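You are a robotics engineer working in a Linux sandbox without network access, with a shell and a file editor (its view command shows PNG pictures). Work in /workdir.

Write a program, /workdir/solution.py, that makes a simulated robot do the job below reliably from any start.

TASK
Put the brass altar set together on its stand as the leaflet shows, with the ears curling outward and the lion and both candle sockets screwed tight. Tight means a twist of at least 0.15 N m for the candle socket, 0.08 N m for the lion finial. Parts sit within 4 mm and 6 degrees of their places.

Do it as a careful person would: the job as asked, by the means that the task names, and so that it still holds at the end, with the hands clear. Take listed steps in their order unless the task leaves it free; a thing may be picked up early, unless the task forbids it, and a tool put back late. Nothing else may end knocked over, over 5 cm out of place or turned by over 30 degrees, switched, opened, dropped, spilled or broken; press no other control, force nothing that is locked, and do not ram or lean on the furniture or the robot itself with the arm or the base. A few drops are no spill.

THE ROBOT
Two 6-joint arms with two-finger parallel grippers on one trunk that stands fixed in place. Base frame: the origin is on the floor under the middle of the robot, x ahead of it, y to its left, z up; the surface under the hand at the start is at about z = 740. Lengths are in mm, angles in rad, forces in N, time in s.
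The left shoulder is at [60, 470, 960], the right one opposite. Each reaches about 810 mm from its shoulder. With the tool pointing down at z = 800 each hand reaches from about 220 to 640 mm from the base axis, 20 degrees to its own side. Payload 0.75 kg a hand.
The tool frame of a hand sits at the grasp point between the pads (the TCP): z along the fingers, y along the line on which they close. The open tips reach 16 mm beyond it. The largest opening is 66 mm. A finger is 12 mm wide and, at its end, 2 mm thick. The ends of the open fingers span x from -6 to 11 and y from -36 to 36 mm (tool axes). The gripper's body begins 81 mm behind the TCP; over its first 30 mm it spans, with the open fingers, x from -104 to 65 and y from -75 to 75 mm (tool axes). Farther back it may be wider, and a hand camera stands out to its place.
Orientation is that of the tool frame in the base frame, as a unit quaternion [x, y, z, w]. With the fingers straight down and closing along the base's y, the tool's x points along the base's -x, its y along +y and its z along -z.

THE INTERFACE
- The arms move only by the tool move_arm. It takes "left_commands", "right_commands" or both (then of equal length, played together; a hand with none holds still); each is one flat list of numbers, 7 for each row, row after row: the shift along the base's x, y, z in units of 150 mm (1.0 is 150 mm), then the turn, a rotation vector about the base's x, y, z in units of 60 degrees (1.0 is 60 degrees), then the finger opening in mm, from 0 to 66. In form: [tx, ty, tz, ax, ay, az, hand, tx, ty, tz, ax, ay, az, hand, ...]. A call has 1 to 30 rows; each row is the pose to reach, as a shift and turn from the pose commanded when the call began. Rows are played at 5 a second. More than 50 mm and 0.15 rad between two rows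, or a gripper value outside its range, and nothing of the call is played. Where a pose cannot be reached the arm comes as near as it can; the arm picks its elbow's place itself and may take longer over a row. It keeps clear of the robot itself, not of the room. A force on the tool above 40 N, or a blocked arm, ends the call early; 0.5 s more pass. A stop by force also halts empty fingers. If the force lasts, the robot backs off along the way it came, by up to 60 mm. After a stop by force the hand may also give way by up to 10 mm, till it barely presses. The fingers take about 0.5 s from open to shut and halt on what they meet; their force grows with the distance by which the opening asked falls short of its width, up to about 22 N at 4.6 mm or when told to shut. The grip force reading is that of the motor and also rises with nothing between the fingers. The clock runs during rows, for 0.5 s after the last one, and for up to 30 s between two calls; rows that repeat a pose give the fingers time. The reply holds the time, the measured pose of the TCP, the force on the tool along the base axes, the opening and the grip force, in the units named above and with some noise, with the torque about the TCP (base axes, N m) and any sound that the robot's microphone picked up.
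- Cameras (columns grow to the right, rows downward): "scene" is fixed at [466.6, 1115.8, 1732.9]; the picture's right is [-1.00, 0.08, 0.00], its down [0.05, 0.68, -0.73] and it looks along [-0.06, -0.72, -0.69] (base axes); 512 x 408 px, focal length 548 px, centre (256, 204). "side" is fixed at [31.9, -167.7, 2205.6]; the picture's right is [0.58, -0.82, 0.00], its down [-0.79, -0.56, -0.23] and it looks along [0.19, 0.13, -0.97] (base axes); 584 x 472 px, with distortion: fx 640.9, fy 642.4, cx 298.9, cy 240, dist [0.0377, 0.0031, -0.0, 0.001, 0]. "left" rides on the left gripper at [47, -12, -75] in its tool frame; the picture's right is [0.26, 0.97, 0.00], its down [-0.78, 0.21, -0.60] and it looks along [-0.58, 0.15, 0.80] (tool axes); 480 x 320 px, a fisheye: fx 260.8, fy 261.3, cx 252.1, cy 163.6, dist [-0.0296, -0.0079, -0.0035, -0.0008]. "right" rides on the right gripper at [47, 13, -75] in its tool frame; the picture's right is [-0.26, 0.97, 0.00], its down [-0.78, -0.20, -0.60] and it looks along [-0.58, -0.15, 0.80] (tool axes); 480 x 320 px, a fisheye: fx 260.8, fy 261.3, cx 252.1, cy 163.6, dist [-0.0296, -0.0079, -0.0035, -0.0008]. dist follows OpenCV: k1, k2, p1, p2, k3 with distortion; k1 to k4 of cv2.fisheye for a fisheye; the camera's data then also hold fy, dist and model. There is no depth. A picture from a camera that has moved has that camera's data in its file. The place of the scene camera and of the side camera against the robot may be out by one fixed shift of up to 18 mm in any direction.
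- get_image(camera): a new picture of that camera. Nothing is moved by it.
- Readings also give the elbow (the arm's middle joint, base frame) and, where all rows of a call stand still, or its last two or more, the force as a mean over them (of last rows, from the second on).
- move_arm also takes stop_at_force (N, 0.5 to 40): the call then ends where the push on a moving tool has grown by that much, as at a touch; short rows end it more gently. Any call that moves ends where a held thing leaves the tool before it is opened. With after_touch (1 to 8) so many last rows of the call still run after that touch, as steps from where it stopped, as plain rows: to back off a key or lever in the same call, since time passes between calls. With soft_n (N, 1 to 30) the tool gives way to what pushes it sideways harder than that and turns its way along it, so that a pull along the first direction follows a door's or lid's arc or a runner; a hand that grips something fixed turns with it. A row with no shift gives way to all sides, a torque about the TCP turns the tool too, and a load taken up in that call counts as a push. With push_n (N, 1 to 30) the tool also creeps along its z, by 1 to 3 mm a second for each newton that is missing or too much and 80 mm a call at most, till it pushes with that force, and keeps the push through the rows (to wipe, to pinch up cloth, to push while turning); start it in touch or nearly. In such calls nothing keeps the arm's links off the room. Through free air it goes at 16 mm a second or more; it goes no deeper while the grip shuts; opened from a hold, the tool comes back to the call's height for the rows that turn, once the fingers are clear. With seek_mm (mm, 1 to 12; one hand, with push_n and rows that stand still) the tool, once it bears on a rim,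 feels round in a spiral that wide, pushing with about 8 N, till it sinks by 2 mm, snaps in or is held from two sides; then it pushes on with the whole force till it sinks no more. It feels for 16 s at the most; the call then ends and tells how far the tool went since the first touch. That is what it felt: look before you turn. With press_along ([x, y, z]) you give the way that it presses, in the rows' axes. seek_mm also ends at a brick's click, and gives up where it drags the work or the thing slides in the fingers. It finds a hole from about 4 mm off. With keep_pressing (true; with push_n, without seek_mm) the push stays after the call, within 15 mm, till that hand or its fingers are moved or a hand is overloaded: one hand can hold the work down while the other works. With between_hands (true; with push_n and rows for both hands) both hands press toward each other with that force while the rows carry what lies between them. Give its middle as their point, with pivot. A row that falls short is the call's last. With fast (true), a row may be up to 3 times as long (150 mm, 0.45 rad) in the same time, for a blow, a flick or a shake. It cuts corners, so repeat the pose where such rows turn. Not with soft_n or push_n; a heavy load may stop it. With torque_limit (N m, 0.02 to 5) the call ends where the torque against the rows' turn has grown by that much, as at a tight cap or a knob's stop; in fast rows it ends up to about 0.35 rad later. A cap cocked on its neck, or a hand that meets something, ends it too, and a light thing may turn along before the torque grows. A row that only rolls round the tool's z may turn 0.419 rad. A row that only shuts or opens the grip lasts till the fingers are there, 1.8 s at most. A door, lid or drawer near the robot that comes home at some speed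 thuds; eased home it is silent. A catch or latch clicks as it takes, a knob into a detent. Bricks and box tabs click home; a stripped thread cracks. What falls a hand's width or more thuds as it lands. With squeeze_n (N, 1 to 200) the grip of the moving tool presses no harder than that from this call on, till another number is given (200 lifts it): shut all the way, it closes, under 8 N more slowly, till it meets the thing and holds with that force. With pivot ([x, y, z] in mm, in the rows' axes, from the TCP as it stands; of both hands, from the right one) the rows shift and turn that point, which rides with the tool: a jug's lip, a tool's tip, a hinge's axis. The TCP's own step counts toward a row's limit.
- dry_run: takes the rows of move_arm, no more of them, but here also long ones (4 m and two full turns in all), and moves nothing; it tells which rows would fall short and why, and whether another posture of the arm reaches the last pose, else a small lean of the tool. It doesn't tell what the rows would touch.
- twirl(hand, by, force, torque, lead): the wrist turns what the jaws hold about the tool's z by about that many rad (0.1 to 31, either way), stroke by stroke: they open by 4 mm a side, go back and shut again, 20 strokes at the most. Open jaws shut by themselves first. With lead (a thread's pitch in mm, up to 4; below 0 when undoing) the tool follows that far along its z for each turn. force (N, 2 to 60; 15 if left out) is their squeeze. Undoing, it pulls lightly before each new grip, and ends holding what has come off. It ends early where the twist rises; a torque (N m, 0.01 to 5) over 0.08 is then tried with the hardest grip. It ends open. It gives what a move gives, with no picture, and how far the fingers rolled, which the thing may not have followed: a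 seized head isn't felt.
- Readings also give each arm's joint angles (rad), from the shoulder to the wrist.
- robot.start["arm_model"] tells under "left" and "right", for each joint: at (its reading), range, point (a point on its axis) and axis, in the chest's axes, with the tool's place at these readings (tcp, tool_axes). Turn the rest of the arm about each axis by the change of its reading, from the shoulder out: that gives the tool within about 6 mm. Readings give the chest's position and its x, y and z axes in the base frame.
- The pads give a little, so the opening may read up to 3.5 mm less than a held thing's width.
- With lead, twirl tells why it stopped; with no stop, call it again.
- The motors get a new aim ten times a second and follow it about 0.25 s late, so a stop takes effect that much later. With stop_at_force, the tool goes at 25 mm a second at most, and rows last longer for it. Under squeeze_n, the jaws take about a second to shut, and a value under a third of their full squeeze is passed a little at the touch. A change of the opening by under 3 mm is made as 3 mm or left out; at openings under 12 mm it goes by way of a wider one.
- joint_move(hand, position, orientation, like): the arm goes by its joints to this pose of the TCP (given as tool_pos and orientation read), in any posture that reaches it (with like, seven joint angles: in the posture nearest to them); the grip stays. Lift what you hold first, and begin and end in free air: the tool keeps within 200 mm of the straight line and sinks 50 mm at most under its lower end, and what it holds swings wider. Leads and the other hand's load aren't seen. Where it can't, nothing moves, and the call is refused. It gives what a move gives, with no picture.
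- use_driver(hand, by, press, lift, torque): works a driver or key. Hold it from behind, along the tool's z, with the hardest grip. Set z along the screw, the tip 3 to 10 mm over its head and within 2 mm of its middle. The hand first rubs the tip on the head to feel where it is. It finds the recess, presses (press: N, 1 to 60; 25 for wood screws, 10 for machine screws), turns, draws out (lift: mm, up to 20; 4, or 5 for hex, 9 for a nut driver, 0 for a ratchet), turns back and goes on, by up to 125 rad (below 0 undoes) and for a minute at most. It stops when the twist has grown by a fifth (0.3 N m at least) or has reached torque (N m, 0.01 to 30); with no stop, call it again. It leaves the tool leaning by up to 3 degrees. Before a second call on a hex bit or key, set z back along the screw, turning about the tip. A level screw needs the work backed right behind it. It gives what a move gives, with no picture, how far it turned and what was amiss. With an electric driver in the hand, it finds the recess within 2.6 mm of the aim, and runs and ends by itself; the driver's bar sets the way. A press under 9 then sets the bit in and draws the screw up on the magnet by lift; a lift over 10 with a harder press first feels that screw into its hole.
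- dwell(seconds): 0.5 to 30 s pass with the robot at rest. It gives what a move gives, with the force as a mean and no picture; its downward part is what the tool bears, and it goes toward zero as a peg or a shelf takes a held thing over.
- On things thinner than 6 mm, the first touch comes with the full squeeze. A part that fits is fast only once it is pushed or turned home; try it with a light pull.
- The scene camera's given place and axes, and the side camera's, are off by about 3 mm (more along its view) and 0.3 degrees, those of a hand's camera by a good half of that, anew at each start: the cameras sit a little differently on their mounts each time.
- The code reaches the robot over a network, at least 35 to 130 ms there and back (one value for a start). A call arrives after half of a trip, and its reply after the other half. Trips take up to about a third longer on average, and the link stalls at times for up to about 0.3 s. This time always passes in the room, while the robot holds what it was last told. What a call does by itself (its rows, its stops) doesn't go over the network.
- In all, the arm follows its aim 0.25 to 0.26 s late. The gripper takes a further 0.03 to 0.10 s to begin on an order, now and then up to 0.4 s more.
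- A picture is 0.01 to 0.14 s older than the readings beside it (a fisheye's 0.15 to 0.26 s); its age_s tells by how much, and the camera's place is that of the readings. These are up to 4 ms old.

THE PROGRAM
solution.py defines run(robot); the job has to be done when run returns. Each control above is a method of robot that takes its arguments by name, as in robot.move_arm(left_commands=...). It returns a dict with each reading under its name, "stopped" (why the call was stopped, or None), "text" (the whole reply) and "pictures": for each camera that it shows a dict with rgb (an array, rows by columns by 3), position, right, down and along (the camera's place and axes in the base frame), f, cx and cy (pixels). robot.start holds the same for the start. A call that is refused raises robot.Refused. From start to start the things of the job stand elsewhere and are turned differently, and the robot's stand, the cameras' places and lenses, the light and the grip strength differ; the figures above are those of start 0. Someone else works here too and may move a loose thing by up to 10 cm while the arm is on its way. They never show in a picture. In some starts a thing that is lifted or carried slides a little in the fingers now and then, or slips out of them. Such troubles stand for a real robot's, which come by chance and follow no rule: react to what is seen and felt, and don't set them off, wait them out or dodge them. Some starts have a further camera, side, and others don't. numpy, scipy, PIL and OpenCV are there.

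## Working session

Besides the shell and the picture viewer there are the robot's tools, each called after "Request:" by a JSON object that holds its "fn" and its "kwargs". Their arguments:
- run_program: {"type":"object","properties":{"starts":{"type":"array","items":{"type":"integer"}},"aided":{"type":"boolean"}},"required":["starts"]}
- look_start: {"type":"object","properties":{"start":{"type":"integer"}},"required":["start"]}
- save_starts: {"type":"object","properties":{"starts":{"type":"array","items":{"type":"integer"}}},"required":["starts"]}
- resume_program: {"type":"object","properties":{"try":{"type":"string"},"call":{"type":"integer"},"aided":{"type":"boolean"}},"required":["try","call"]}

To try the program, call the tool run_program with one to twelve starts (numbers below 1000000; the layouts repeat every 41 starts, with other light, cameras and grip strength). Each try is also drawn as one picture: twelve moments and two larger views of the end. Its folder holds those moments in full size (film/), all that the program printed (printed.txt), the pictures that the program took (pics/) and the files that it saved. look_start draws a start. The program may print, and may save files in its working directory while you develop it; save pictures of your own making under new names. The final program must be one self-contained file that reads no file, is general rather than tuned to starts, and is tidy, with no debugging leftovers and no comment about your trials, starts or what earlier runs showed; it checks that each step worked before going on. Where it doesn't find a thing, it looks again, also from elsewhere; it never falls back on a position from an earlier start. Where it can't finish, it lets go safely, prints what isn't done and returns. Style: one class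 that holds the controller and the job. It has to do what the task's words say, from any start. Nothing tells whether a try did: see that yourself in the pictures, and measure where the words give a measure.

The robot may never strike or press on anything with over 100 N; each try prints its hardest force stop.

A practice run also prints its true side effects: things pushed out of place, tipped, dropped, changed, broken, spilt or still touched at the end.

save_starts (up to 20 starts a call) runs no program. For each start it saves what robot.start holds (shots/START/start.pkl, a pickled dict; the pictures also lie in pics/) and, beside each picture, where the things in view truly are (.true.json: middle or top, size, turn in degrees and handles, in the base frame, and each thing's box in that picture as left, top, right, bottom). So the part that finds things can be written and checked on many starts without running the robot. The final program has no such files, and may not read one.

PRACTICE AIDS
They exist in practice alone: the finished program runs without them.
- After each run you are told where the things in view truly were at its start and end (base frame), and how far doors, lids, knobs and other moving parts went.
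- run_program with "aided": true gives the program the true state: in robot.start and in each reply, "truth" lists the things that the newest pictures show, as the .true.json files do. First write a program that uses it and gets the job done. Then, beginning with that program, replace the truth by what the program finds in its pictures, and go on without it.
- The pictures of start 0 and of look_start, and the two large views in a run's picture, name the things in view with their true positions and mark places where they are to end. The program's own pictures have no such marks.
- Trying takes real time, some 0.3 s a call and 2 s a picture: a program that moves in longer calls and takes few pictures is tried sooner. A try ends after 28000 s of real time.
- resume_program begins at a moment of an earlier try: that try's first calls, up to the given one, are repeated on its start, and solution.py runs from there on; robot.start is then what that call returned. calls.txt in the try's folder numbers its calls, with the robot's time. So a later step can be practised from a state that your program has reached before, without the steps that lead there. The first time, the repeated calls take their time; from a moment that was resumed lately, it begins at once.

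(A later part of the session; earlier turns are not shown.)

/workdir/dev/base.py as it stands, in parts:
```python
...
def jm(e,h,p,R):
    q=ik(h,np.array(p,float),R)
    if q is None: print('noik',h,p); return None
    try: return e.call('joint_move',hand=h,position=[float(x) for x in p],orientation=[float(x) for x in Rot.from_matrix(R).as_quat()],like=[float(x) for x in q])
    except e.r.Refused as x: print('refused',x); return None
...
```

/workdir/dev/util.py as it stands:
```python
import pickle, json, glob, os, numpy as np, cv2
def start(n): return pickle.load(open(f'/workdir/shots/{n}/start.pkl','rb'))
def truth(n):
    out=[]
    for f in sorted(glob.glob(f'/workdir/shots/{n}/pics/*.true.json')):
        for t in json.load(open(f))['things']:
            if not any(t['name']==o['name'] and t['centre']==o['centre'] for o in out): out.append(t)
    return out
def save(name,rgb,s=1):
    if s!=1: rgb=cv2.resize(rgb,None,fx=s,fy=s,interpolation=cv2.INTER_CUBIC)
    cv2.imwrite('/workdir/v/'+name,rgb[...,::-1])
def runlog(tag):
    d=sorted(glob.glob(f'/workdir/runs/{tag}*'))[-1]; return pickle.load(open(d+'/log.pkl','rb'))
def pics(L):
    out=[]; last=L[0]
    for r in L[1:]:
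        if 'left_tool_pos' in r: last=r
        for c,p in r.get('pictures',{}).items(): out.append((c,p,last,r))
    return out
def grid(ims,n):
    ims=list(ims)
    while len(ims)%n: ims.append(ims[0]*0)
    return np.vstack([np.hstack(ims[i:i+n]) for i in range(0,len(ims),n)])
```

Request:
{"fn": "run_program", "kwargs": {"starts": [0]}}

```text
start 0: the program ran to its end; ended at 168 s after 211 calls; force stops 0; side effects: none; picture: runs/008_start0/film.png
truly, at the start (base frame, mm): altar stand middle [383.0, 108.0, 755.0], turned -93.0 degrees; candlestick foot middle [516.0, 155.0, 822.0], turned -164.0 degrees; brass baluster middle [475.0, 551.0, 763.0], turned -94.0 degrees; wax catcher middle [236.0, 242.0, 753.0], turned -87.0 degrees; brass sleeve middle [242.0, 366.0, 760.0], turned 134.0 degrees; altar candle middle [271.0, -137.0, 781.0], turned -97.0 degrees; candlestick foot middle [543.0, -234.0, 822.0], turned -110.0 degrees; brass baluster middle [364.0, -246.0, 763.0], turned -94.0 degrees; wax catcher middle [398.0, -394.0, 753.0], turned 104.0 degrees; brass sleeve middle [565.0, -66.0, 760.0], turned -100.0 degrees; altar candle middle [252.0, -296.0, 781.0], turned -97.0 degrees; brass incense burner middle [414.0, 415.0, 791.0], turned -179.0 degrees; burner ear middle [264.0, -196.0, 787.0], turned -97.0 degrees; burner ear middle [257.0, -252.0, 787.0], turned -97.0 degrees; burner lid middle [428.0, -152.0, 761.0], turned 36.0 degrees; candle socket middle [248.0, 129.0, 756.0], turned 30.0 degrees
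truly, at the end (base frame, mm): altar stand middle [383.0, 108.0, 755.0], turned -93.0 degrees; candlestick foot middle [516.0, 155.0, 822.0], turned -164.0 degrees; brass baluster middle [475.0, 551.0, 763.0], turned -94.0 degrees; wax catcher middle [236.0, 242.0, 753.0], turned -87.0 degrees; brass sleeve middle [242.0, 366.0, 760.0], turned 134.0 degrees; altar candle middle [271.0, -137.0, 781.0], turned -97.0 degrees; candlestick foot middle [543.0, -234.0, 822.0], turned -110.0 degrees; brass baluster middle [364.0, -246.0, 763.0], turned -94.0 degrees; wax catcher middle [398.0, -394.0, 753.0], turned 104.0 degrees; brass sleeve middle [565.0, -66.0, 760.0], turned -100.0 degrees; altar candle middle [252.0, -296.0, 781.0], turned -97.0 degrees; brass incense burner middle [414.0, 415.0, 791.0], turned -179.0 degrees; burner ear middle [264.0, -196.0, 787.0], turned -97.0 degrees; burner ear middle [257.0, -252.0, 787.0], turned -97.0 degrees; burner lid middle [428.0, -152.0, 761.0], turned 36.0 degrees; candle socket middle [248.0, 129.0, 756.0], turned 30.0 degrees
-0.2 -0.9] [12.4 -0.1 -1. ] [-0.74  0.57  0.32]
[8. 0. 0.] [12.3  0.  -1. ] [12.3  0.  -1.1] [ 1.79 -0.95  0.68]
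[6. 0. 0.] [12.2  0.  -1.2] [12.   0.1 -1.3] [ 2.97 -1.97  0.34]
[4. 0. 0.] [ 9.2  1.4 -3.8] [ 8.6  1.2 -3.9] [ 4.37 -2.91 -0.55]
[0. 0. 0.] [ 4.5  1.3 -4.3] [ 4.6  1.5 -4.3] [ 4.77 -2.88 -0.75]
[-4.  0.  0.] [ 0.2  0.7 -4.5] [ 0.1  0.8 -4.6] [ 5.14 -3.65 -0.98]
[0. 0. 0.] [ 0.   0.6 -4.4] [ 0.3  0.5 -4.2] [-2.66  1.67 -1.05]
[0. 1. 0.] [ 0.4  0.4 -4. ] [ 0.5  0.4 -3.7] [-2.48  1.24 -1.17]
[0. 2. 0.] [ 0.6  0.4 -3.6] [ 0.7  0.4 -3.5] [-0.14 -0.82 -0.96]
[0. 3. 0.] [ 2.2  1.8 -3.4] [ 2.3  2.  -3.4] [ 2.17 -2.42 -0.64]
[0. 4. 0.] [ 2.3  2.  -3.4] [ 2.3  2.1 -3.3] [ 1.77 -2.27 -0.85]
[0. 6. 0.] [ 1.6  4.  -5.4] [ 1.5  4.2 -5.3] [ 4.52 -4.79 -1.3 ]
[0. 8. 0.] [ 2.3  6.3 -5.4] [ 2.4  6.5 -5.4] [ 4.21 -4.46 -1.11]
[ 0. 12.  0.] [ 1.   9.9 -5.7] [ 1.  10.  -5.4] [ 4.1  -4.3  -0.99]
[ 0. 11.  0.] [ 1.  10.1 -5.3] [ 1.  10.2 -5.2] [ 1.55 -1.97 -1.77]
[ 0. 10.  0.] [ 0.8 10.5 -5.2] [ 0.9 10.4 -5. ] [-1.22  0.69 -1.59]
[0. 9. 0.] [ 1.  10.4 -4.8] [ 1.2 10.3 -4.8] [-1.41  0.61 -1.82]
[0. 8. 0.] [ 1.3 10.2 -4.6] [ 1.5 10.1 -4.4] [-1.82  1.84 -1.52]
[0. 6. 0.] [ 2.9  8.7 -2. ] [ 3.   8.5 -1.9] [-2.79  3.5  -0.54]
[0. 4. 0.] [ 3.2  7.6 -0.8] [ 3.3  7.4 -0.7] [-3.29  3.22 -0.58]
[0. 0. 0.] [ 3.1  2.8 -0.2] [3.3 2.6 0. ] [-3.88  4.05 -0.26]
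[ 0. -4.  0.] [ 3.3 -0.7 -0.1] [ 3.4 -0.9 -0.1] [-3.79  4.02  0.14]
[0. 0. 0.] [ 3.7 -1.1  0.3] [ 3.7 -1.1  0.3] [-0.39  0.    0.79]
[0. 0. 1.] [ 3.7 -1.   0.2] [ 3.7 -0.9  0.1] [ 1.12 -1.23  0.17]
[0. 0. 2.] [ 3.6 -0.8  0. ] [ 3.5 -0.7  0. ] [ 0.95 -1.11 -0.07]
[0. 0. 3.] [ 2.8 -0.2 -0.3] [ 2.8 -0.2 -0.2] [-0.39  0.44 -0.92]
[0. 0. 4.] [ 2.9 -0.2 -0.1] [ 3.  -0.2  0. ] [-0.2  -0.04 -0.96]
[0. 0. 6.] [ 2.1  0.7 -0.1] [2.2 0.6 0.1] [ 0.56 -1.04 -1.71]
[0. 0. 8.] [ 1.3  1.4 -0.2] [1.4 1.4 0. ] [ 0.96 -1.02 -2.79]
[ 0.  0. 12.] [0.4 2.3 2.2] [0.5 2.2 2.5] [ 0.33 -0.66 -2.97]
[ 0.  0. 11.] [0.6 2.4 2.7] [0.7 2.3 2.9] [ 0.84 -0.9  -2.38]
[ 0.  0. 10.] [1.5 1.9 3.2] [1.5 1.9 3.3] [ 1.64 -1.94 -1.23]
[0. 0. 9.] [1.7 1.7 3.5] [1.8 1.6 3.6] [ 1.02 -1.1  -0.92]
[0. 0. 8.] [2.5 0.8 3.9] [2.6 0.7 4. ] [ 2.   -1.74 -0.15]
[0. 0. 6.] [3.1 0.2 4.2] [3.1 0.3 4.2] [ 1.4  -1.56  0.4 ]
[0. 0. 4.] [ 3.7 -0.2  4.1] [ 3.7 -0.2  4. ] [ 0.88 -0.9   0.88]
[0. 0. 0.] [ 4.6 -1.3  3.7] [ 4.5 -1.2  3.5] [-0.4  -0.18  1.71]
[ 0.  0. -4.] [ 5.1 -1.5  0.1] [ 5.  -1.4 -0.3] [ 0.42 -0.65  2.13]
[0. 0. 0.] [ 3.4 -0.2 -0.4] [ 3.4 -0.2 -0.4] [-0.07 -0.02 -0.07]
```

```bash
cd /workdir/dev; python3 -c "
from util import *
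P=pics(runlog('008'))
g=lambda im:(255*(im/255.)**0.6).astype(np.uint8)
save('a.png',grid([g(P[i][1]['rgb'][::-1,::-1]) for i in [0,3,6,7,10,13]+list(range(14,21))],4))
for i in range(22): print(P[i][3]['what'],P[i][2]['left_finger_gap'],P[i][2]['right_finger_gap'],end='; ')
"
```

```text
('finger', 66) 66.0 66.0; ('finger', 52) 52.0 66.0; ('finger', 40) 40.0 66.0; ('finger', 28) 28.1 66.0; ('finger', 16) 16.1 66.0; ('finger', 6) 6.0 66.0; ('finger', 0) 0.0 66.0; ('finger', 66) 65.7 66.0; ('finger', 52) 65.7 52.0; ('finger', 40) 65.7 40.0; ('finger', 28) 65.7 28.1; ('finger', 16) 65.7 16.1; ('finger', 6) 65.7 6.0; ('finger', 0) 65.7 0.0; ('grip', -45) 65.7 65.8; ('grip', 0) 65.7 65.8; ('grip', 45) 65.7 65.8; ('grip', 90) 65.7 65.8; ('grip', 135) 65.7 65.8; ('grip', 180) 65.7 65.8; ('grip', 1) 65.7 65.8; ('step', 0) 65.7 65.8; 
```

View /workdir/v/a.png

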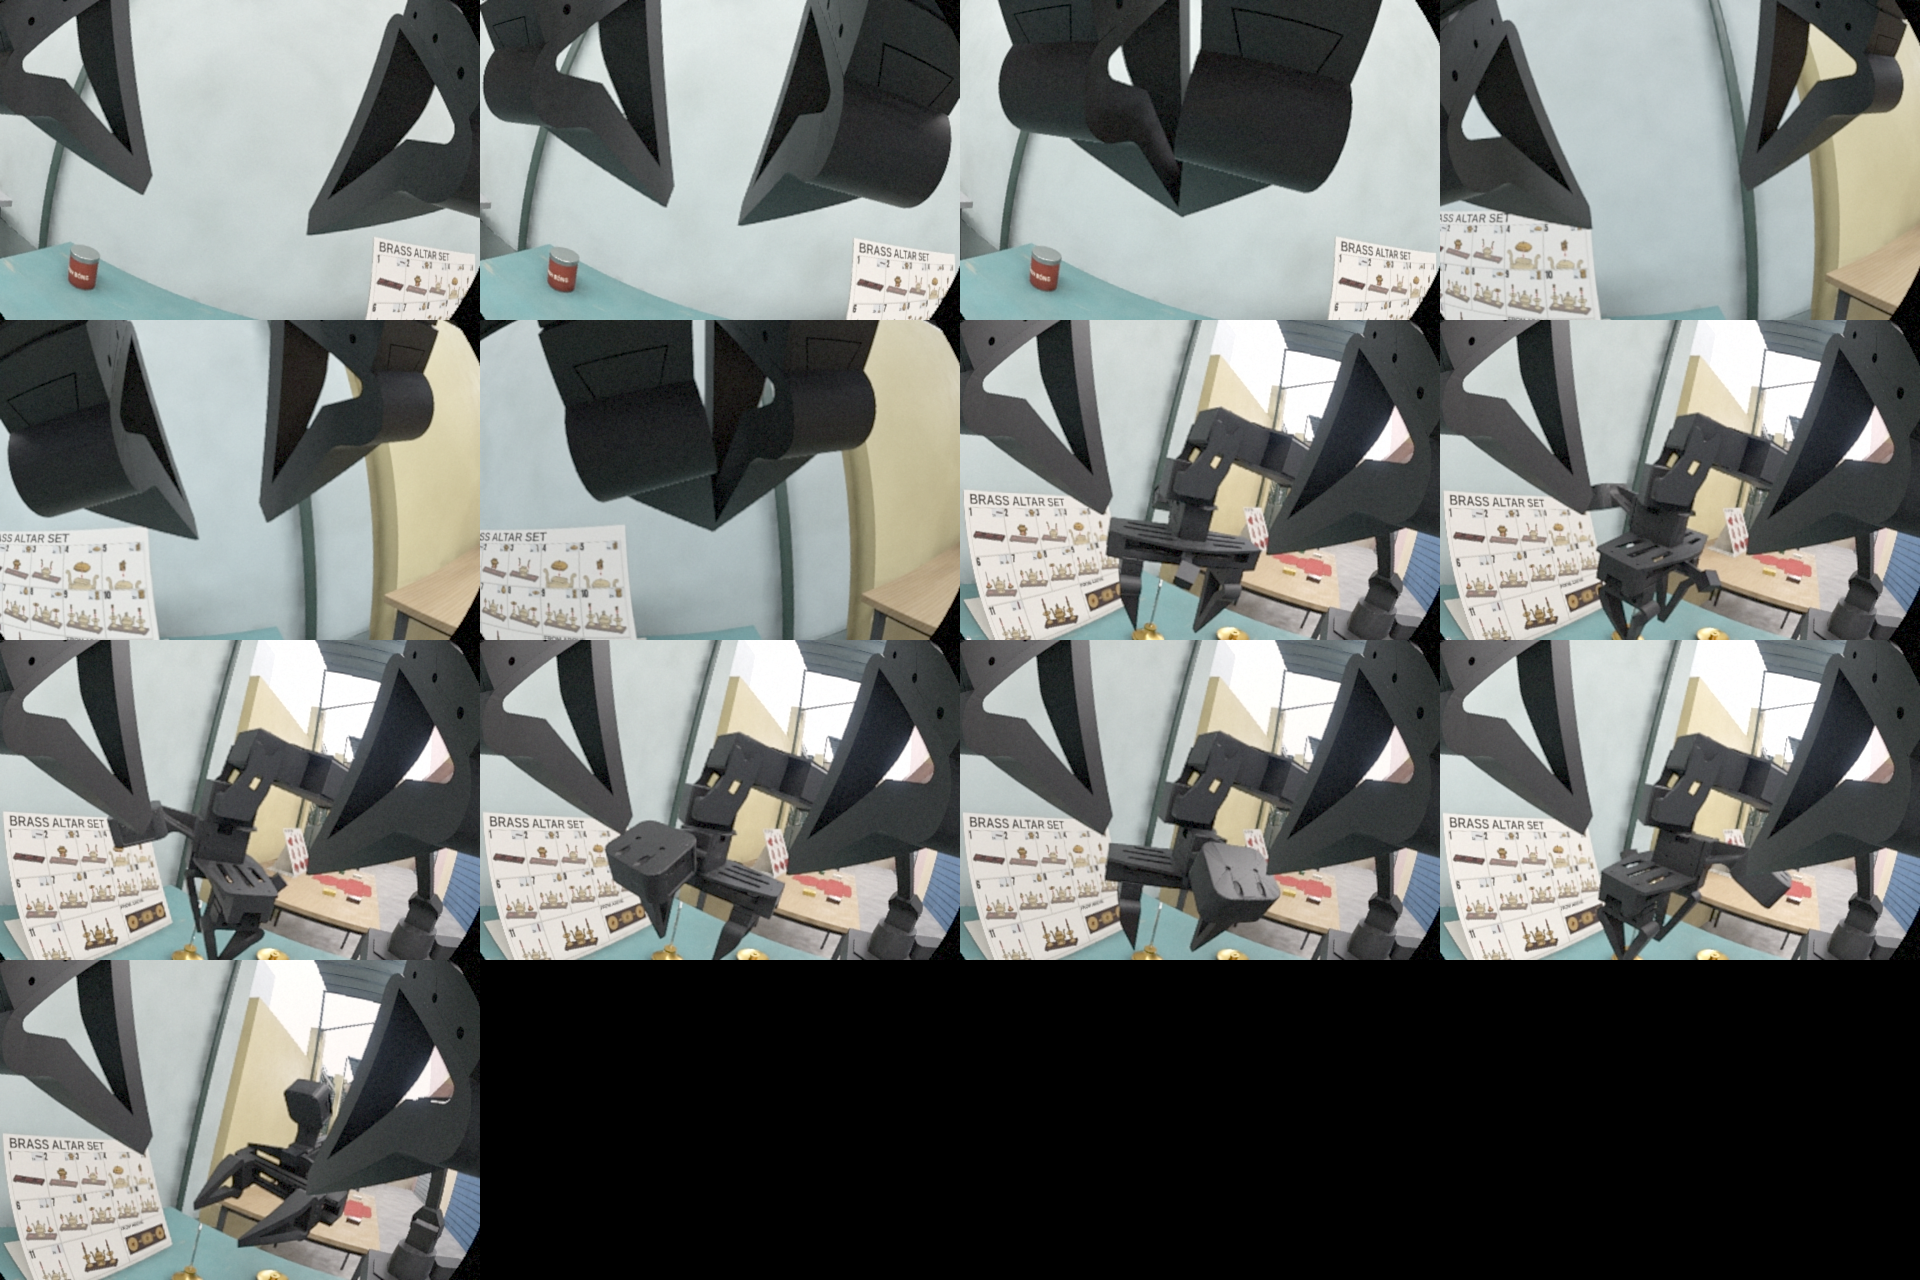

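```bash
cd /workdir/dev; python3 -c "
from util import *; from geo import *
ims=[]
for n in range(41):
    d=start(n); T=truth(n); best=None
    for cn in ('left','right'):
        c=Cam(d['pictures'][cn]); im=c.rgb.astype(np.float32)+8
        m=((np.minimum(im[...,0]*1.25,im[...,1])/im[...,2]>1.35)&(im[...,1]>35)).astype(np.uint8)
        for t in json.load(open(f'../shots/{n}/pics/000_{cn}.true.json'))['things']:
            if 'box' in t and t['name']!='altar stand':
                b=np.clip(t['box'],0,999); m[max(0,b[1]-2):b[3]+3,max(0,b[0]-2):b[2]+3]=0
        k,lab,st,ce=cv2.connectedComponentsWithStats(m)
        for i in range(1,k):
            x,y=ce[i].astype(int); P=c.onz(ce[i],755); pad=cv2.copyMakeBorder(c.rgb,30,30,30,30,0)[y:y+60,x:x+60]
            teal=(pad[...,2].astype(int)>pad[...,0]*1.25).mean()
            if 250<st[i,4]<1200 and teal>0.5 and max(st[i,2],st[i,3])>26 and (best is None or st[i,4]>best[0]): best=(st[i,4],pad)
    if best: im=cv2.resize(best[1],(180,180),interpolation=cv2.INTER_CUBIC); cv2.putText(im,str(n),(3,16),0,0.55,(255,255,255),1); ims.append(im)
save('a.png',grid(ims,10))
save('b.png',grid([cv2.resize(start(n)['pictures']['left' if n%2 else 'right']['rgb'][::-1,::-1],(300,200)) for n in range(24)],6))
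"
```

```text
(no output)
```

View /workdir/v/a.png

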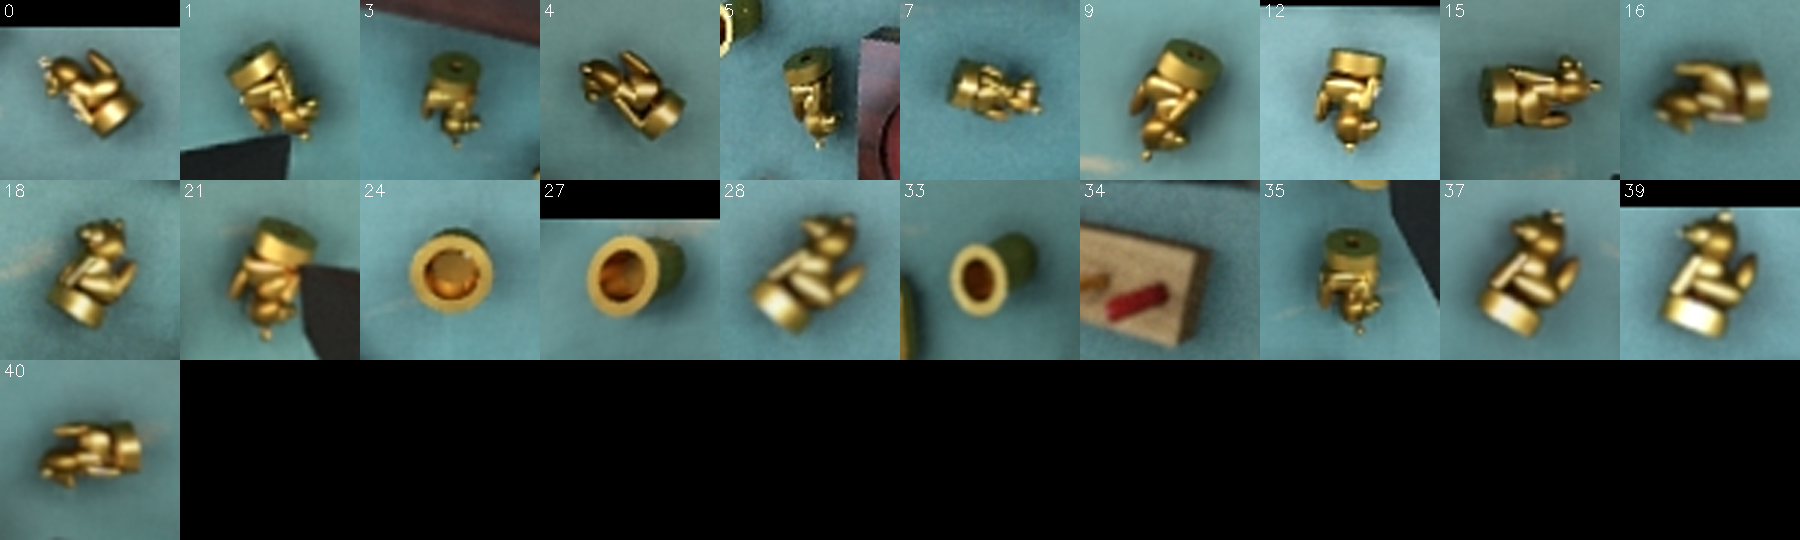

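View /workdir/v/b.png

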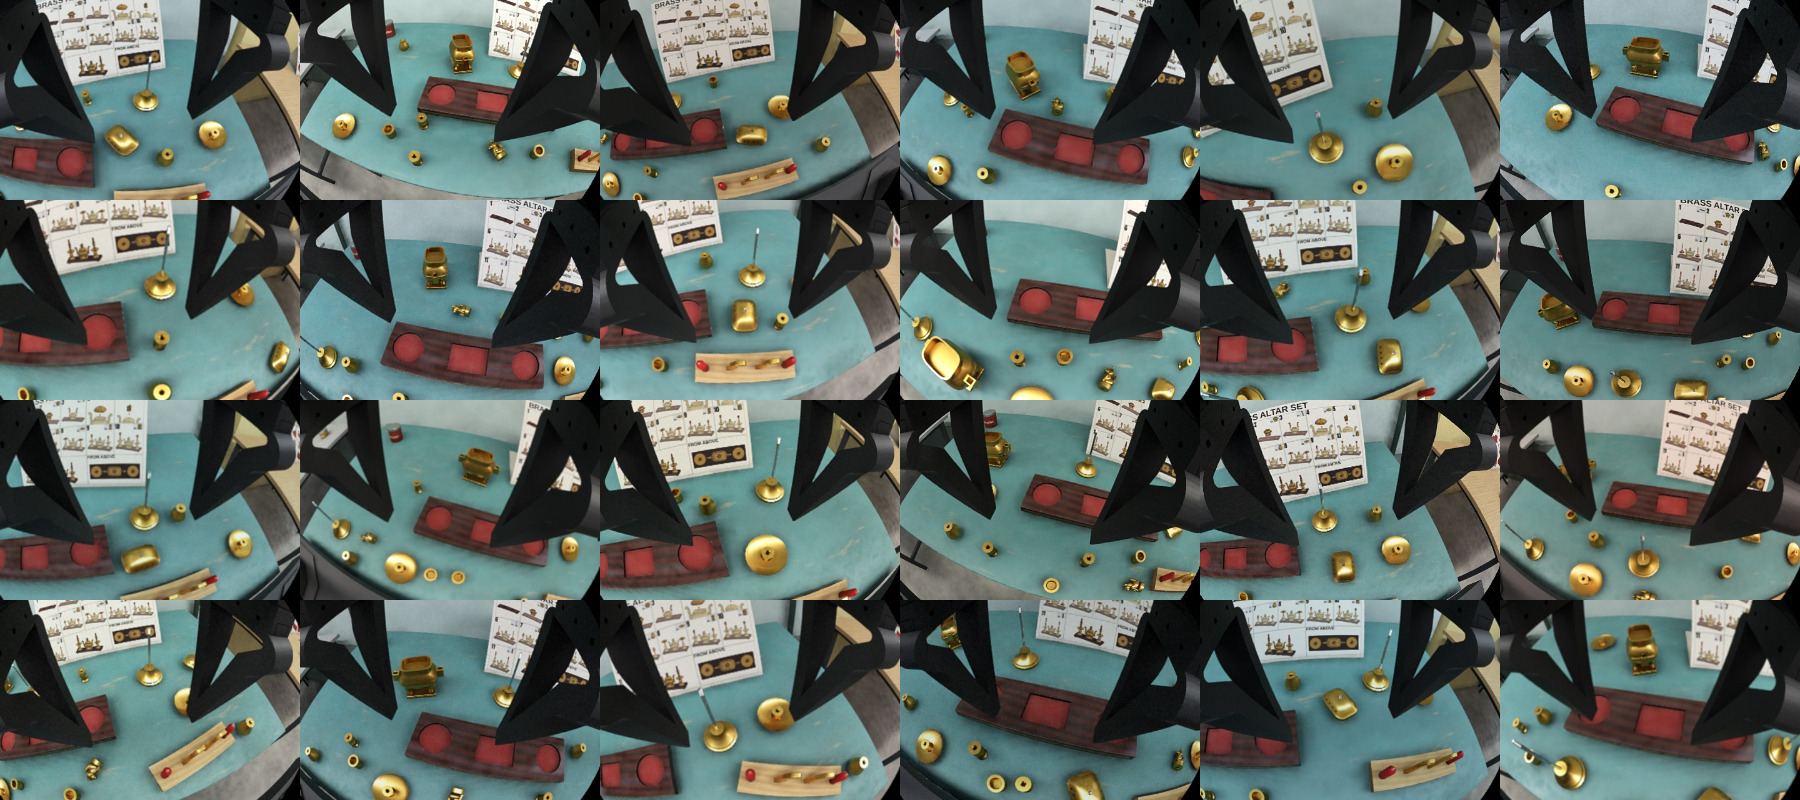

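```bash
cd /workdir; mkdir -p src; cat > src/a_geom.py <<'E'
import itertools
from types import SimpleNamespace as Rec

import cv2
import numpy as np
from scipy.spatial.transform import Rotation

DEG = np.pi / 180
UP = np.array([0.0, 0.0, 1.0])
TABLE_Z = 740.0


# ---------------------------------------------------------------- poses and cameras

def unit(v):
    return v / (np.linalg.norm(v, axis=-1, keepdims=True) + 1e-12)


def cross(a, b):
    return np.stack([a[..., 1] * b[..., 2] - a[..., 2] * b[..., 1], a[..., 2] * b[..., 0] - a[..., 0] * b[..., 2],
                     a[..., 0] * b[..., 1] - a[..., 1] * b[..., 0]], -1)


def pose(shift=(0, 0, 0), turn=(0, 0, 0)):
    """A 4 x 4 pose from a shift and a rotation vector."""
    T = np.eye(4)
    T[:3, :3] = cv2.Rodrigues(np.array(turn, float))[0]
    T[:3, 3] = shift
    return T


def at(x=0.0, y=0.0, z=0.0, yaw=0.0):
    return pose((x, y, z), (0, 0, yaw))


def nudge(twist):
    """The pose of a small twist: three turns, then three shifts."""
    return pose(twist[3:], twist[:3])


def twist_of(T):
    return np.r_[Rotation.from_matrix(T[:3, :3]).as_rotvec(), T[:3, 3]]


def inverse(T):
    out = np.eye(4)
    out[:3, :3] = T[:3, :3].T
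    out[:3, 3] = -T[:3, 3] @ T[:3, :3]
    return out


def carry(T, points):
    return np.asarray(points, float) @ T[:3, :3].T + T[:3, 3]


def adjoint(T):
    """Takes a twist from the frame T to its parent frame."""
    A = np.zeros((6, 6))
    A[:3, :3] = A[3:, 3:] = T[:3, :3]
    A[3:, :3] = cross(T[:3, 3], T[:3, :3].T).T
    return A


def yaw_of(T):
    return np.arctan2(T[1, 0], T[0, 0])


def wrap(angle, period=2 * np.pi):
    return (angle + period / 2) % period - period / 2


def project(cam, X):
    """Pixels of points given in the camera's frame."""
    x, y, z, k = X[..., 0], X[..., 1], X[..., 2], cam.dist
    if cam.fisheye:
        r = np.hypot(x, y) + 1e-9
        t = np.minimum(np.arctan2(r, z), 1.45)
        s = t * t
        gain = t * (1 + s * (k[0] + s * (k[1] + s * (k[2] + s * k[3])))) / r
        return np.stack([x * gain, y * gain], -1) * cam.f + cam.c
    z = np.maximum(z, 1.0)
    x, y = np.clip(x / z, -2, 2), np.clip(y / z, -2, 2)
    s = x * x + y * y
    gain = 1 + s * (k[0] + s * (k[1] + s * k[4]))
    return np.stack([x * gain + 2 * k[2] * x * y + k[3] * (s + 2 * x * x),
                     y * gain + k[2] * (s + 2 * y * y) + 2 * k[3] * x * y], -1) * cam.f + cam.c


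def rays(cam, pixels):
    """Unit rays of pixels, in the camera's frame."""
    want = (np.asarray(pixels, float) - cam.c) / cam.f
    guess = want.copy()
    for _ in range(8):
        r = np.linalg.norm(guess, axis=-1, keepdims=True) + 1e-9
        ray = np.concatenate([guess * np.sin(r) / r, np.cos(r)] if cam.fisheye else [guess, np.ones_like(r)], -1)
        guess = guess + want - (project(cam, ray) - cam.c) / cam.f
    return unit(ray)


def read_camera(picture):
    u, _, vt = np.linalg.svd(np.array([picture["right"], picture["down"], picture["along"]], float).T)
    T = np.eye(4)
    T[:3, :3], T[:3, 3] = u @ vt, picture["position"]
    return Rec(T=T, given=T.copy(), f=np.array([picture["f"], picture.get("fy", picture["f"])], float),
               c=np.array([picture["cx"], picture["cy"]], float) - 0.5, fisheye=picture.get("model") == "fisheye",
               dist=np.r_[picture.get("dist", []), np.zeros(5)], rgb=np.asarray(picture["rgb"]))


# ---------------------------------------------------------------- meshes

OTHER, BRASS, WOOD, RED, PINE, DARK, TEAL, STEEL = range(8)


def loft(rings, stuff, place=np.eye(4), capped=True):
    """A surface through rings of points that run anticlockwise about the way from the first to the last."""
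    rings = np.array(rings, float)
    if capped:
        rings = np.concatenate([0 * rings[:1] + rings[0].mean(0), rings, 0 * rings[:1] + rings[-1].mean(0)])
    return carry(place, rings), np.broadcast_to(stuff, len(rings) - 1)


def circle(r, z, n=36):
    a = np.arange(n) * 2 * np.pi / n
    return np.c_[r * np.cos(a), r * np.sin(a), np.full(n, z)]


def oblong(a, b, z, corner=None):
    signs = [(1, 1), (-1, 1), (-1, -1), (1, -1)]
    if corner is None:
        return [(sx * a, sy * b, z) for sx, sy in signs]
    return [(sx * (a - corner) + corner * np.cos(t), sy * (b - corner) + corner * np.sin(t), z)
            for i, (sx, sy) in enumerate(signs) for t in (i + np.linspace(0, 1, 6)) * np.pi / 2]


def turned(profile, stuff=BRASS, n=36, place=np.eye(4), capped=True):
    return loft([circle(r, z, n) for r, z in profile], stuff, place, capped)


def block(a, b, z0, z1, stuff, x=0.0, y=0.0):
    return loft([oblong(a, b, z0), oblong(a, b, z1)], stuff, at(x, y))


def blob(x, y, z, a, b, c, lean=0.0):
    place = pose((x, y, z), (0, lean * DEG, 0)) @ np.diag([a, b, c, 1])
    return turned([(np.sin(t), -np.cos(t)) for t in np.linspace(0, np.pi, 11)], n=16, place=place, capped=False)


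def mesh(pieces):
    """Faces and edges of some lofts."""
    points, quads, edges, stuff = [], [], [], []
    for rings, bands in pieces:
        k, n = rings.shape[:2]
        v = sum(map(len, points)) + np.arange(k * n).reshape(k, n)
        f = sum(map(len, quads)) + np.arange((k - 1) * n).reshape(k - 1, n)
        w = np.roll(v, -1, 1)
        points.append(rings.reshape(-1, 3))
        quads.append(np.stack([v[:-1], w[:-1], w[1:], v[1:]], -1).reshape(-1, 4))
        edges.append(np.stack([v[1:-1], w[1:-1], f[:-1], f[1:]], -1).reshape(-1, 4))
        edges.append(np.stack([v[:-1], v[1:], np.roll(f, 1, 1), f], -1).reshape(-1, 4))
        stuff.append(np.repeat(bands, n))
    V, Q, E = np.concatenate(points), np.concatenate(quads), np.concatenate(edges)
    N = unit(cross(V[Q[:, 2]] - V[Q[:, 0]], V[Q[:, 3]] - V[Q[:, 1]]))
    E = E[np.linalg.norm(V[E[:, 0]] - V[E[:, 1]], axis=1) > 1e-6]
    middle = (V.min(0) + V.max(0)) / 2
    return Rec(V=V, Q=Q, E=E, N=N, offset=(N * V[Q].mean(1)).sum(1), stuff=np.concatenate(stuff),
               crease=(N[E[:, 2]] * N[E[:, 3]]).sum(1) < 0.6, middle=middle,
               radius=np.linalg.norm(V - middle, axis=1).max())


def first_hit(bodies, dirs):
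    """Distance, stuff and body that rays from the camera meet first. Bodies are (mesh, pose in the camera's frame)."""
    depth, stuff, which = np.full(len(dirs), np.inf), np.zeros(len(dirs), int), np.full(len(dirs), -1)
    for index, (m, T) in enumerate(bodies):
        middle = carry(T, m.middle)
        gap = middle @ middle - m.radius ** 2
        near = np.flatnonzero(dirs @ middle > np.sqrt(gap)) if gap > 0 else np.arange(len(dirs))
        if not len(near):
            continue
        eye = inverse(T)[:3, 3]
        height = m.offset - m.N @ eye
        front = np.flatnonzero(height < 0)
        corners = (m.V - eye)[m.Q[front]]
        walls = unit(cross(np.roll(corners, -1, 1), corners)).astype(np.float32)
        local = (dirs[near] @ T[:3, :3]).astype(np.float32)
        inside = local @ walls[:, 0].T >= -1e-7
        inside &= local @ walls[:, 2].T >= -1e-7
        ray, face = np.nonzero(inside)
        keep = ((local[ray] * walls[face, 1]).sum(1) >= -1e-7) & ((local[ray] * walls[face, 3]).sum(1) >= -1e-7)
        ray, face = near[ray[keep]], front[face[keep]]
        t = height[face] / np.minimum((dirs[ray] @ T[:3, :3] * m.N[face]).sum(1), -1e-6)
        np.minimum.at(depth, ray, t)
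        won = t <= depth[ray]
        stuff[ray[won]], which[ray[won]] = m.stuff[face[won]], index
    return depth, stuff, which


def edge_points(m, T, step):
    """Points, about step radians apart, on the outline and creases of a mesh at the pose T in the camera's frame."""
    eye = inverse(T)[:3, 3]
    front = m.N @ eye > m.offset
    one, two = front[m.E[:, 2]], front[m.E[:, 3]]
    E = m.E[(one != two) | (m.crease & one)]
    a, along = m.V[E[:, 0]], m.V[E[:, 1]] - m.V[E[:, 0]]
    sight = a + along / 2 - eye
    span = np.linalg.norm(cross(along, unit(sight)), axis=1) / np.maximum(np.linalg.norm(sight, axis=1), 30) + 1e-9
    ends = np.cumsum(span)
    marks = np.arange(step / 2, ends[-1], step)
    i = np.searchsorted(ends, marks)
    share = 1 - (ends[i] - marks) / span[i]
    E, x = E[i], a[i] + share[:, None] * along[i]
    inner = np.where(front[E[:, 2]], E[:, 2], E[:, 3])
    outer = E[:, 2] + E[:, 3] - inner
    normal = unit(cross(along[i], x - eye))
    normal *= np.sign((normal * (x - m.V[m.Q[inner]].mean(1))).sum(1) + 1e-12)[:, None]
    return Rec(x=x, normal=normal, outline=~front[outer], inner=m.stuff[inner], outer=m.stuff[outer], edge=E[:, :2],
               share=share)
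E
cat > dev/shapes.py <<'E'
from a_geom import *
# parametric shapes for fitting: name -> (params, builder)
def prof(p): return np.reshape(p,(-1,2))
def stand(p):
    a,b,z0,zf,cx,r,ra,rb,zr=p; top=31
    out=[block(a-.2,b-.2,z0,zf-.05,RED), loft([oblong(a-19,b-19,z0),oblong(a,b,z0),oblong(a,b,top),oblong(a-19,b-19,top)],WOOD,capped=False),
      loft([oblong(ra+26,rb+24,top),oblong(ra,rb,top),oblong(ra,rb,zr),oblong(1,1,zr)],[WOOD,WOOD,RED],capped=False)]
    for s in (-1,1): out.append(turned([(r+17,top),(r,top),(r,zf),(1,zf)],[WOOD,WOOD,RED],48,at(s*cx),False))
    return out
def foot(p):
    return [turned(prof(p[:-2]),n=48), turned([(p[-2],38),(p[-2],p[-1])],STEEL,16)]
def bored(p,n=36):
    q=[tuple(x) for x in prof(p[:-1])]; r=p[-1]
    return [turned([(r,q[0][1])]+q+[(r,q[-1][1]),(r,q[-1][1]-14)],n=n)]
def catcher(p):
    return bored(p,48)
def socket(p):
    q=[tuple(x) for x in prof(p[:-2])]
    return [turned(q+[(p[-2],q[-1][1]),(p[-2],p[-1])])]
def candle(p): return [turned(prof(p),RED,24)]
def burner(p):
    pa,pb,ph,ex,ea,eb,e0,e1,ia,ib,lx,ly,lr=p[:13]
    out=[block(pa,pb,0,ph,BRASS),loft([oblong(*r) for r in np.reshape(p[13:],(-1,4))],BRASS)]
    for s in (-1,1):
        out.append(loft([oblong(ea,eb,e0),oblong(ea,eb,e1),oblong(ia,ib,e1),oblong(ia,ib,e1-17)],BRASS,at(s*ex)))
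        for t in (-1,1): out.append(turned([(lr,ph),(lr,32)],n=12,place=at(s*lx,t*ly)))
    return out
def lid(p):
    return [loft([oblong(*r) for r in np.reshape(p[2:],(-1,4))],BRASS),turned([(p[0],30),(p[0],p[1])],STEEL,12)]
def rack(p): return [block(p[0],p[1],0,p[2],PINE)]
def ear(p):
    t=p[0]; return [loft([[(x1,t,z1),(x0,t,z0),(x0,-t,z0),(x1,-t,z1)] for x0,z0,x1,z1 in np.reshape(p[1:],(-1,4))],BRASS)]
def lion(p):
    r,h,hr=p[:3]; out=[turned([(hr,5),(hr,0),(r,0),(r,h)])]
    B=np.reshape(p[3:],(-1,7))
    for i,b in enumerate(B):
        if i<len(B)-2: out.append(blob(b[0],0,*b[2:]))
        else:
            for s in (-1,1): out.append(blob(b[0],s*b[1],*b[2:]))
    return out
def finger(p):
    # rings along tool z for the +y finger with its pad at y=0: z, x back, x front, y out back, y out front
    return [loft([[(x1,y1,z),(x0,y0,z),(x0,0,z),(x1,0,z)] for z,x0,x1,y0,y1 in np.reshape(p,(-1,5))],DARK)]
SH={
'stand':(stand,[190,58,8,24,135,38.5,41,31,24]),
'foot':(foot,[36,0,36,5,32,8,32,10,27,15,20,22,13,30,10,35,13,37,13,40, 3,164]),
'baluster':(bored,[12,0,13,3,17,7,20,12,21,17,20,23,17,30,13,37,10,42,12,43,12,46, 4.2]),
'catcher':(catcher,[12,0,20,2,32,6,41,11,41,13,30,9,18,6,10,6,10,22,12,23,12,26, 4.2]),
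'sleeve':(bored,[12,0,12,3,9,6,9,16,11.5,20,9,24,9,34,12,36,12,40, 4.2]),
'socket':(socket,[13,0,13,12,12,13,12,29,14.5,30,14.5,32, 9,14]),
'candle':(candle,[8,0,8,63,3,69]),
'burner':(burner,[39,29,6,60,8,7,50,72,5,4.5,28,19,5, 30,18,27,12, 45,31,38,18, 52,36,52,20, 52,36,60,20, 49,34,72,19, 40,28,86,16, 40,28,98,16, 42,30,100,17, 42,30,103,17, 37,25,103,14, 37,25,85,14]),
'lid':(lid,[2.5,43, 36,24,0,13, 36,24,6,13, 40.5,28.5,6,16, 40.5,28.5,13,16, 35,24,20,14, 26,18,28,11, 13,10,35,7]),
'rack':(rack,[100,26,25]),
}
E
cat > dev/draw.py <<'E'
import sys; sys.path.insert(0,'/workdir/src')
from a_geom import *
from util import *
from shapes import SH
NAME={'altar stand':'stand','candlestick foot':'foot','brass baluster':'baluster','wax catcher':'catcher','brass sleeve':'sleeve','altar candle':'candle','brass incense burner':'burner','burner ear':'ear','burner lid':'lid','candle socket':'socket'}
def overlay(cam,pts,s=3,box=None,cols=None):
    im=cv2.resize(cam.rgb,None,fx=s,fy=s,interpolation=cv2.INTER_CUBIC)
    for i,(u,v) in enumerate(pts):
        if abs(u)<2000 and abs(v)<2000: cv2.circle(im,(int((u+.5)*s*16-8),int((v+.5)*s*16-8)),16,(255,0,255) if cols is None else tuple(int(c) for c in cols[i]),-1,cv2.LINE_AA,4)
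    if box is not None:
        im=cv2.copyMakeBorder(im,300*s,300*s,300*s,300*s,0); x,y,w=[int(b) for b in box]; im=im[(y-w+300)*s:(y+w+300)*s,(x-w+300)*s:(x+w+300)*s]
    return np.ascontiguousarray(im[::-1,::-1]) if cam.fisheye else im
E
cd dev; python3 -c "
from draw import *
import time
P=pics(runlog('007')); M={k:mesh(f(np.array(p,float))) for k,(f,p) in SH.items()}
ims=[]
for i in (0,6,12,15,20,25):
    c,p,l,r=P[i]; cam=read_camera(p); t0=time.time()
    B=[(M[NAME[t['name']]],inverse(cam.T)@at(*t['centre'][:2],t['foot_top_z'][0],t['yaw']*DEG)) for t in truth(0) if NAME[t['name']] in M]
    X=[];O=[]
    for m,T in B:
        e=edge_points(m,T,3/260); x=carry(T,e.x); X.append(x); O.append(x+(e.normal@T[:3,:3].T)*(e.outline*0.7/260*np.linalg.norm(x,axis=1))[:,None])
    X=np.concatenate(X);O=np.concatenate(O); d,_,_=first_hit(B,unit(O)); vis=d>np.linalg.norm(X,axis=1)-1
    print(time.time()-t0,len(X)); ims.append(overlay(cam,project(cam,X[vis]),2))
save('a.png',grid(ims,2))
"
```

```text
0.02401113510131836 2804
0.03293275833129883 3621
0.022045135498046875 2897
0.03410220146179199 3783
0.025727272033691406 3568
0.019523143768310547 2382
```

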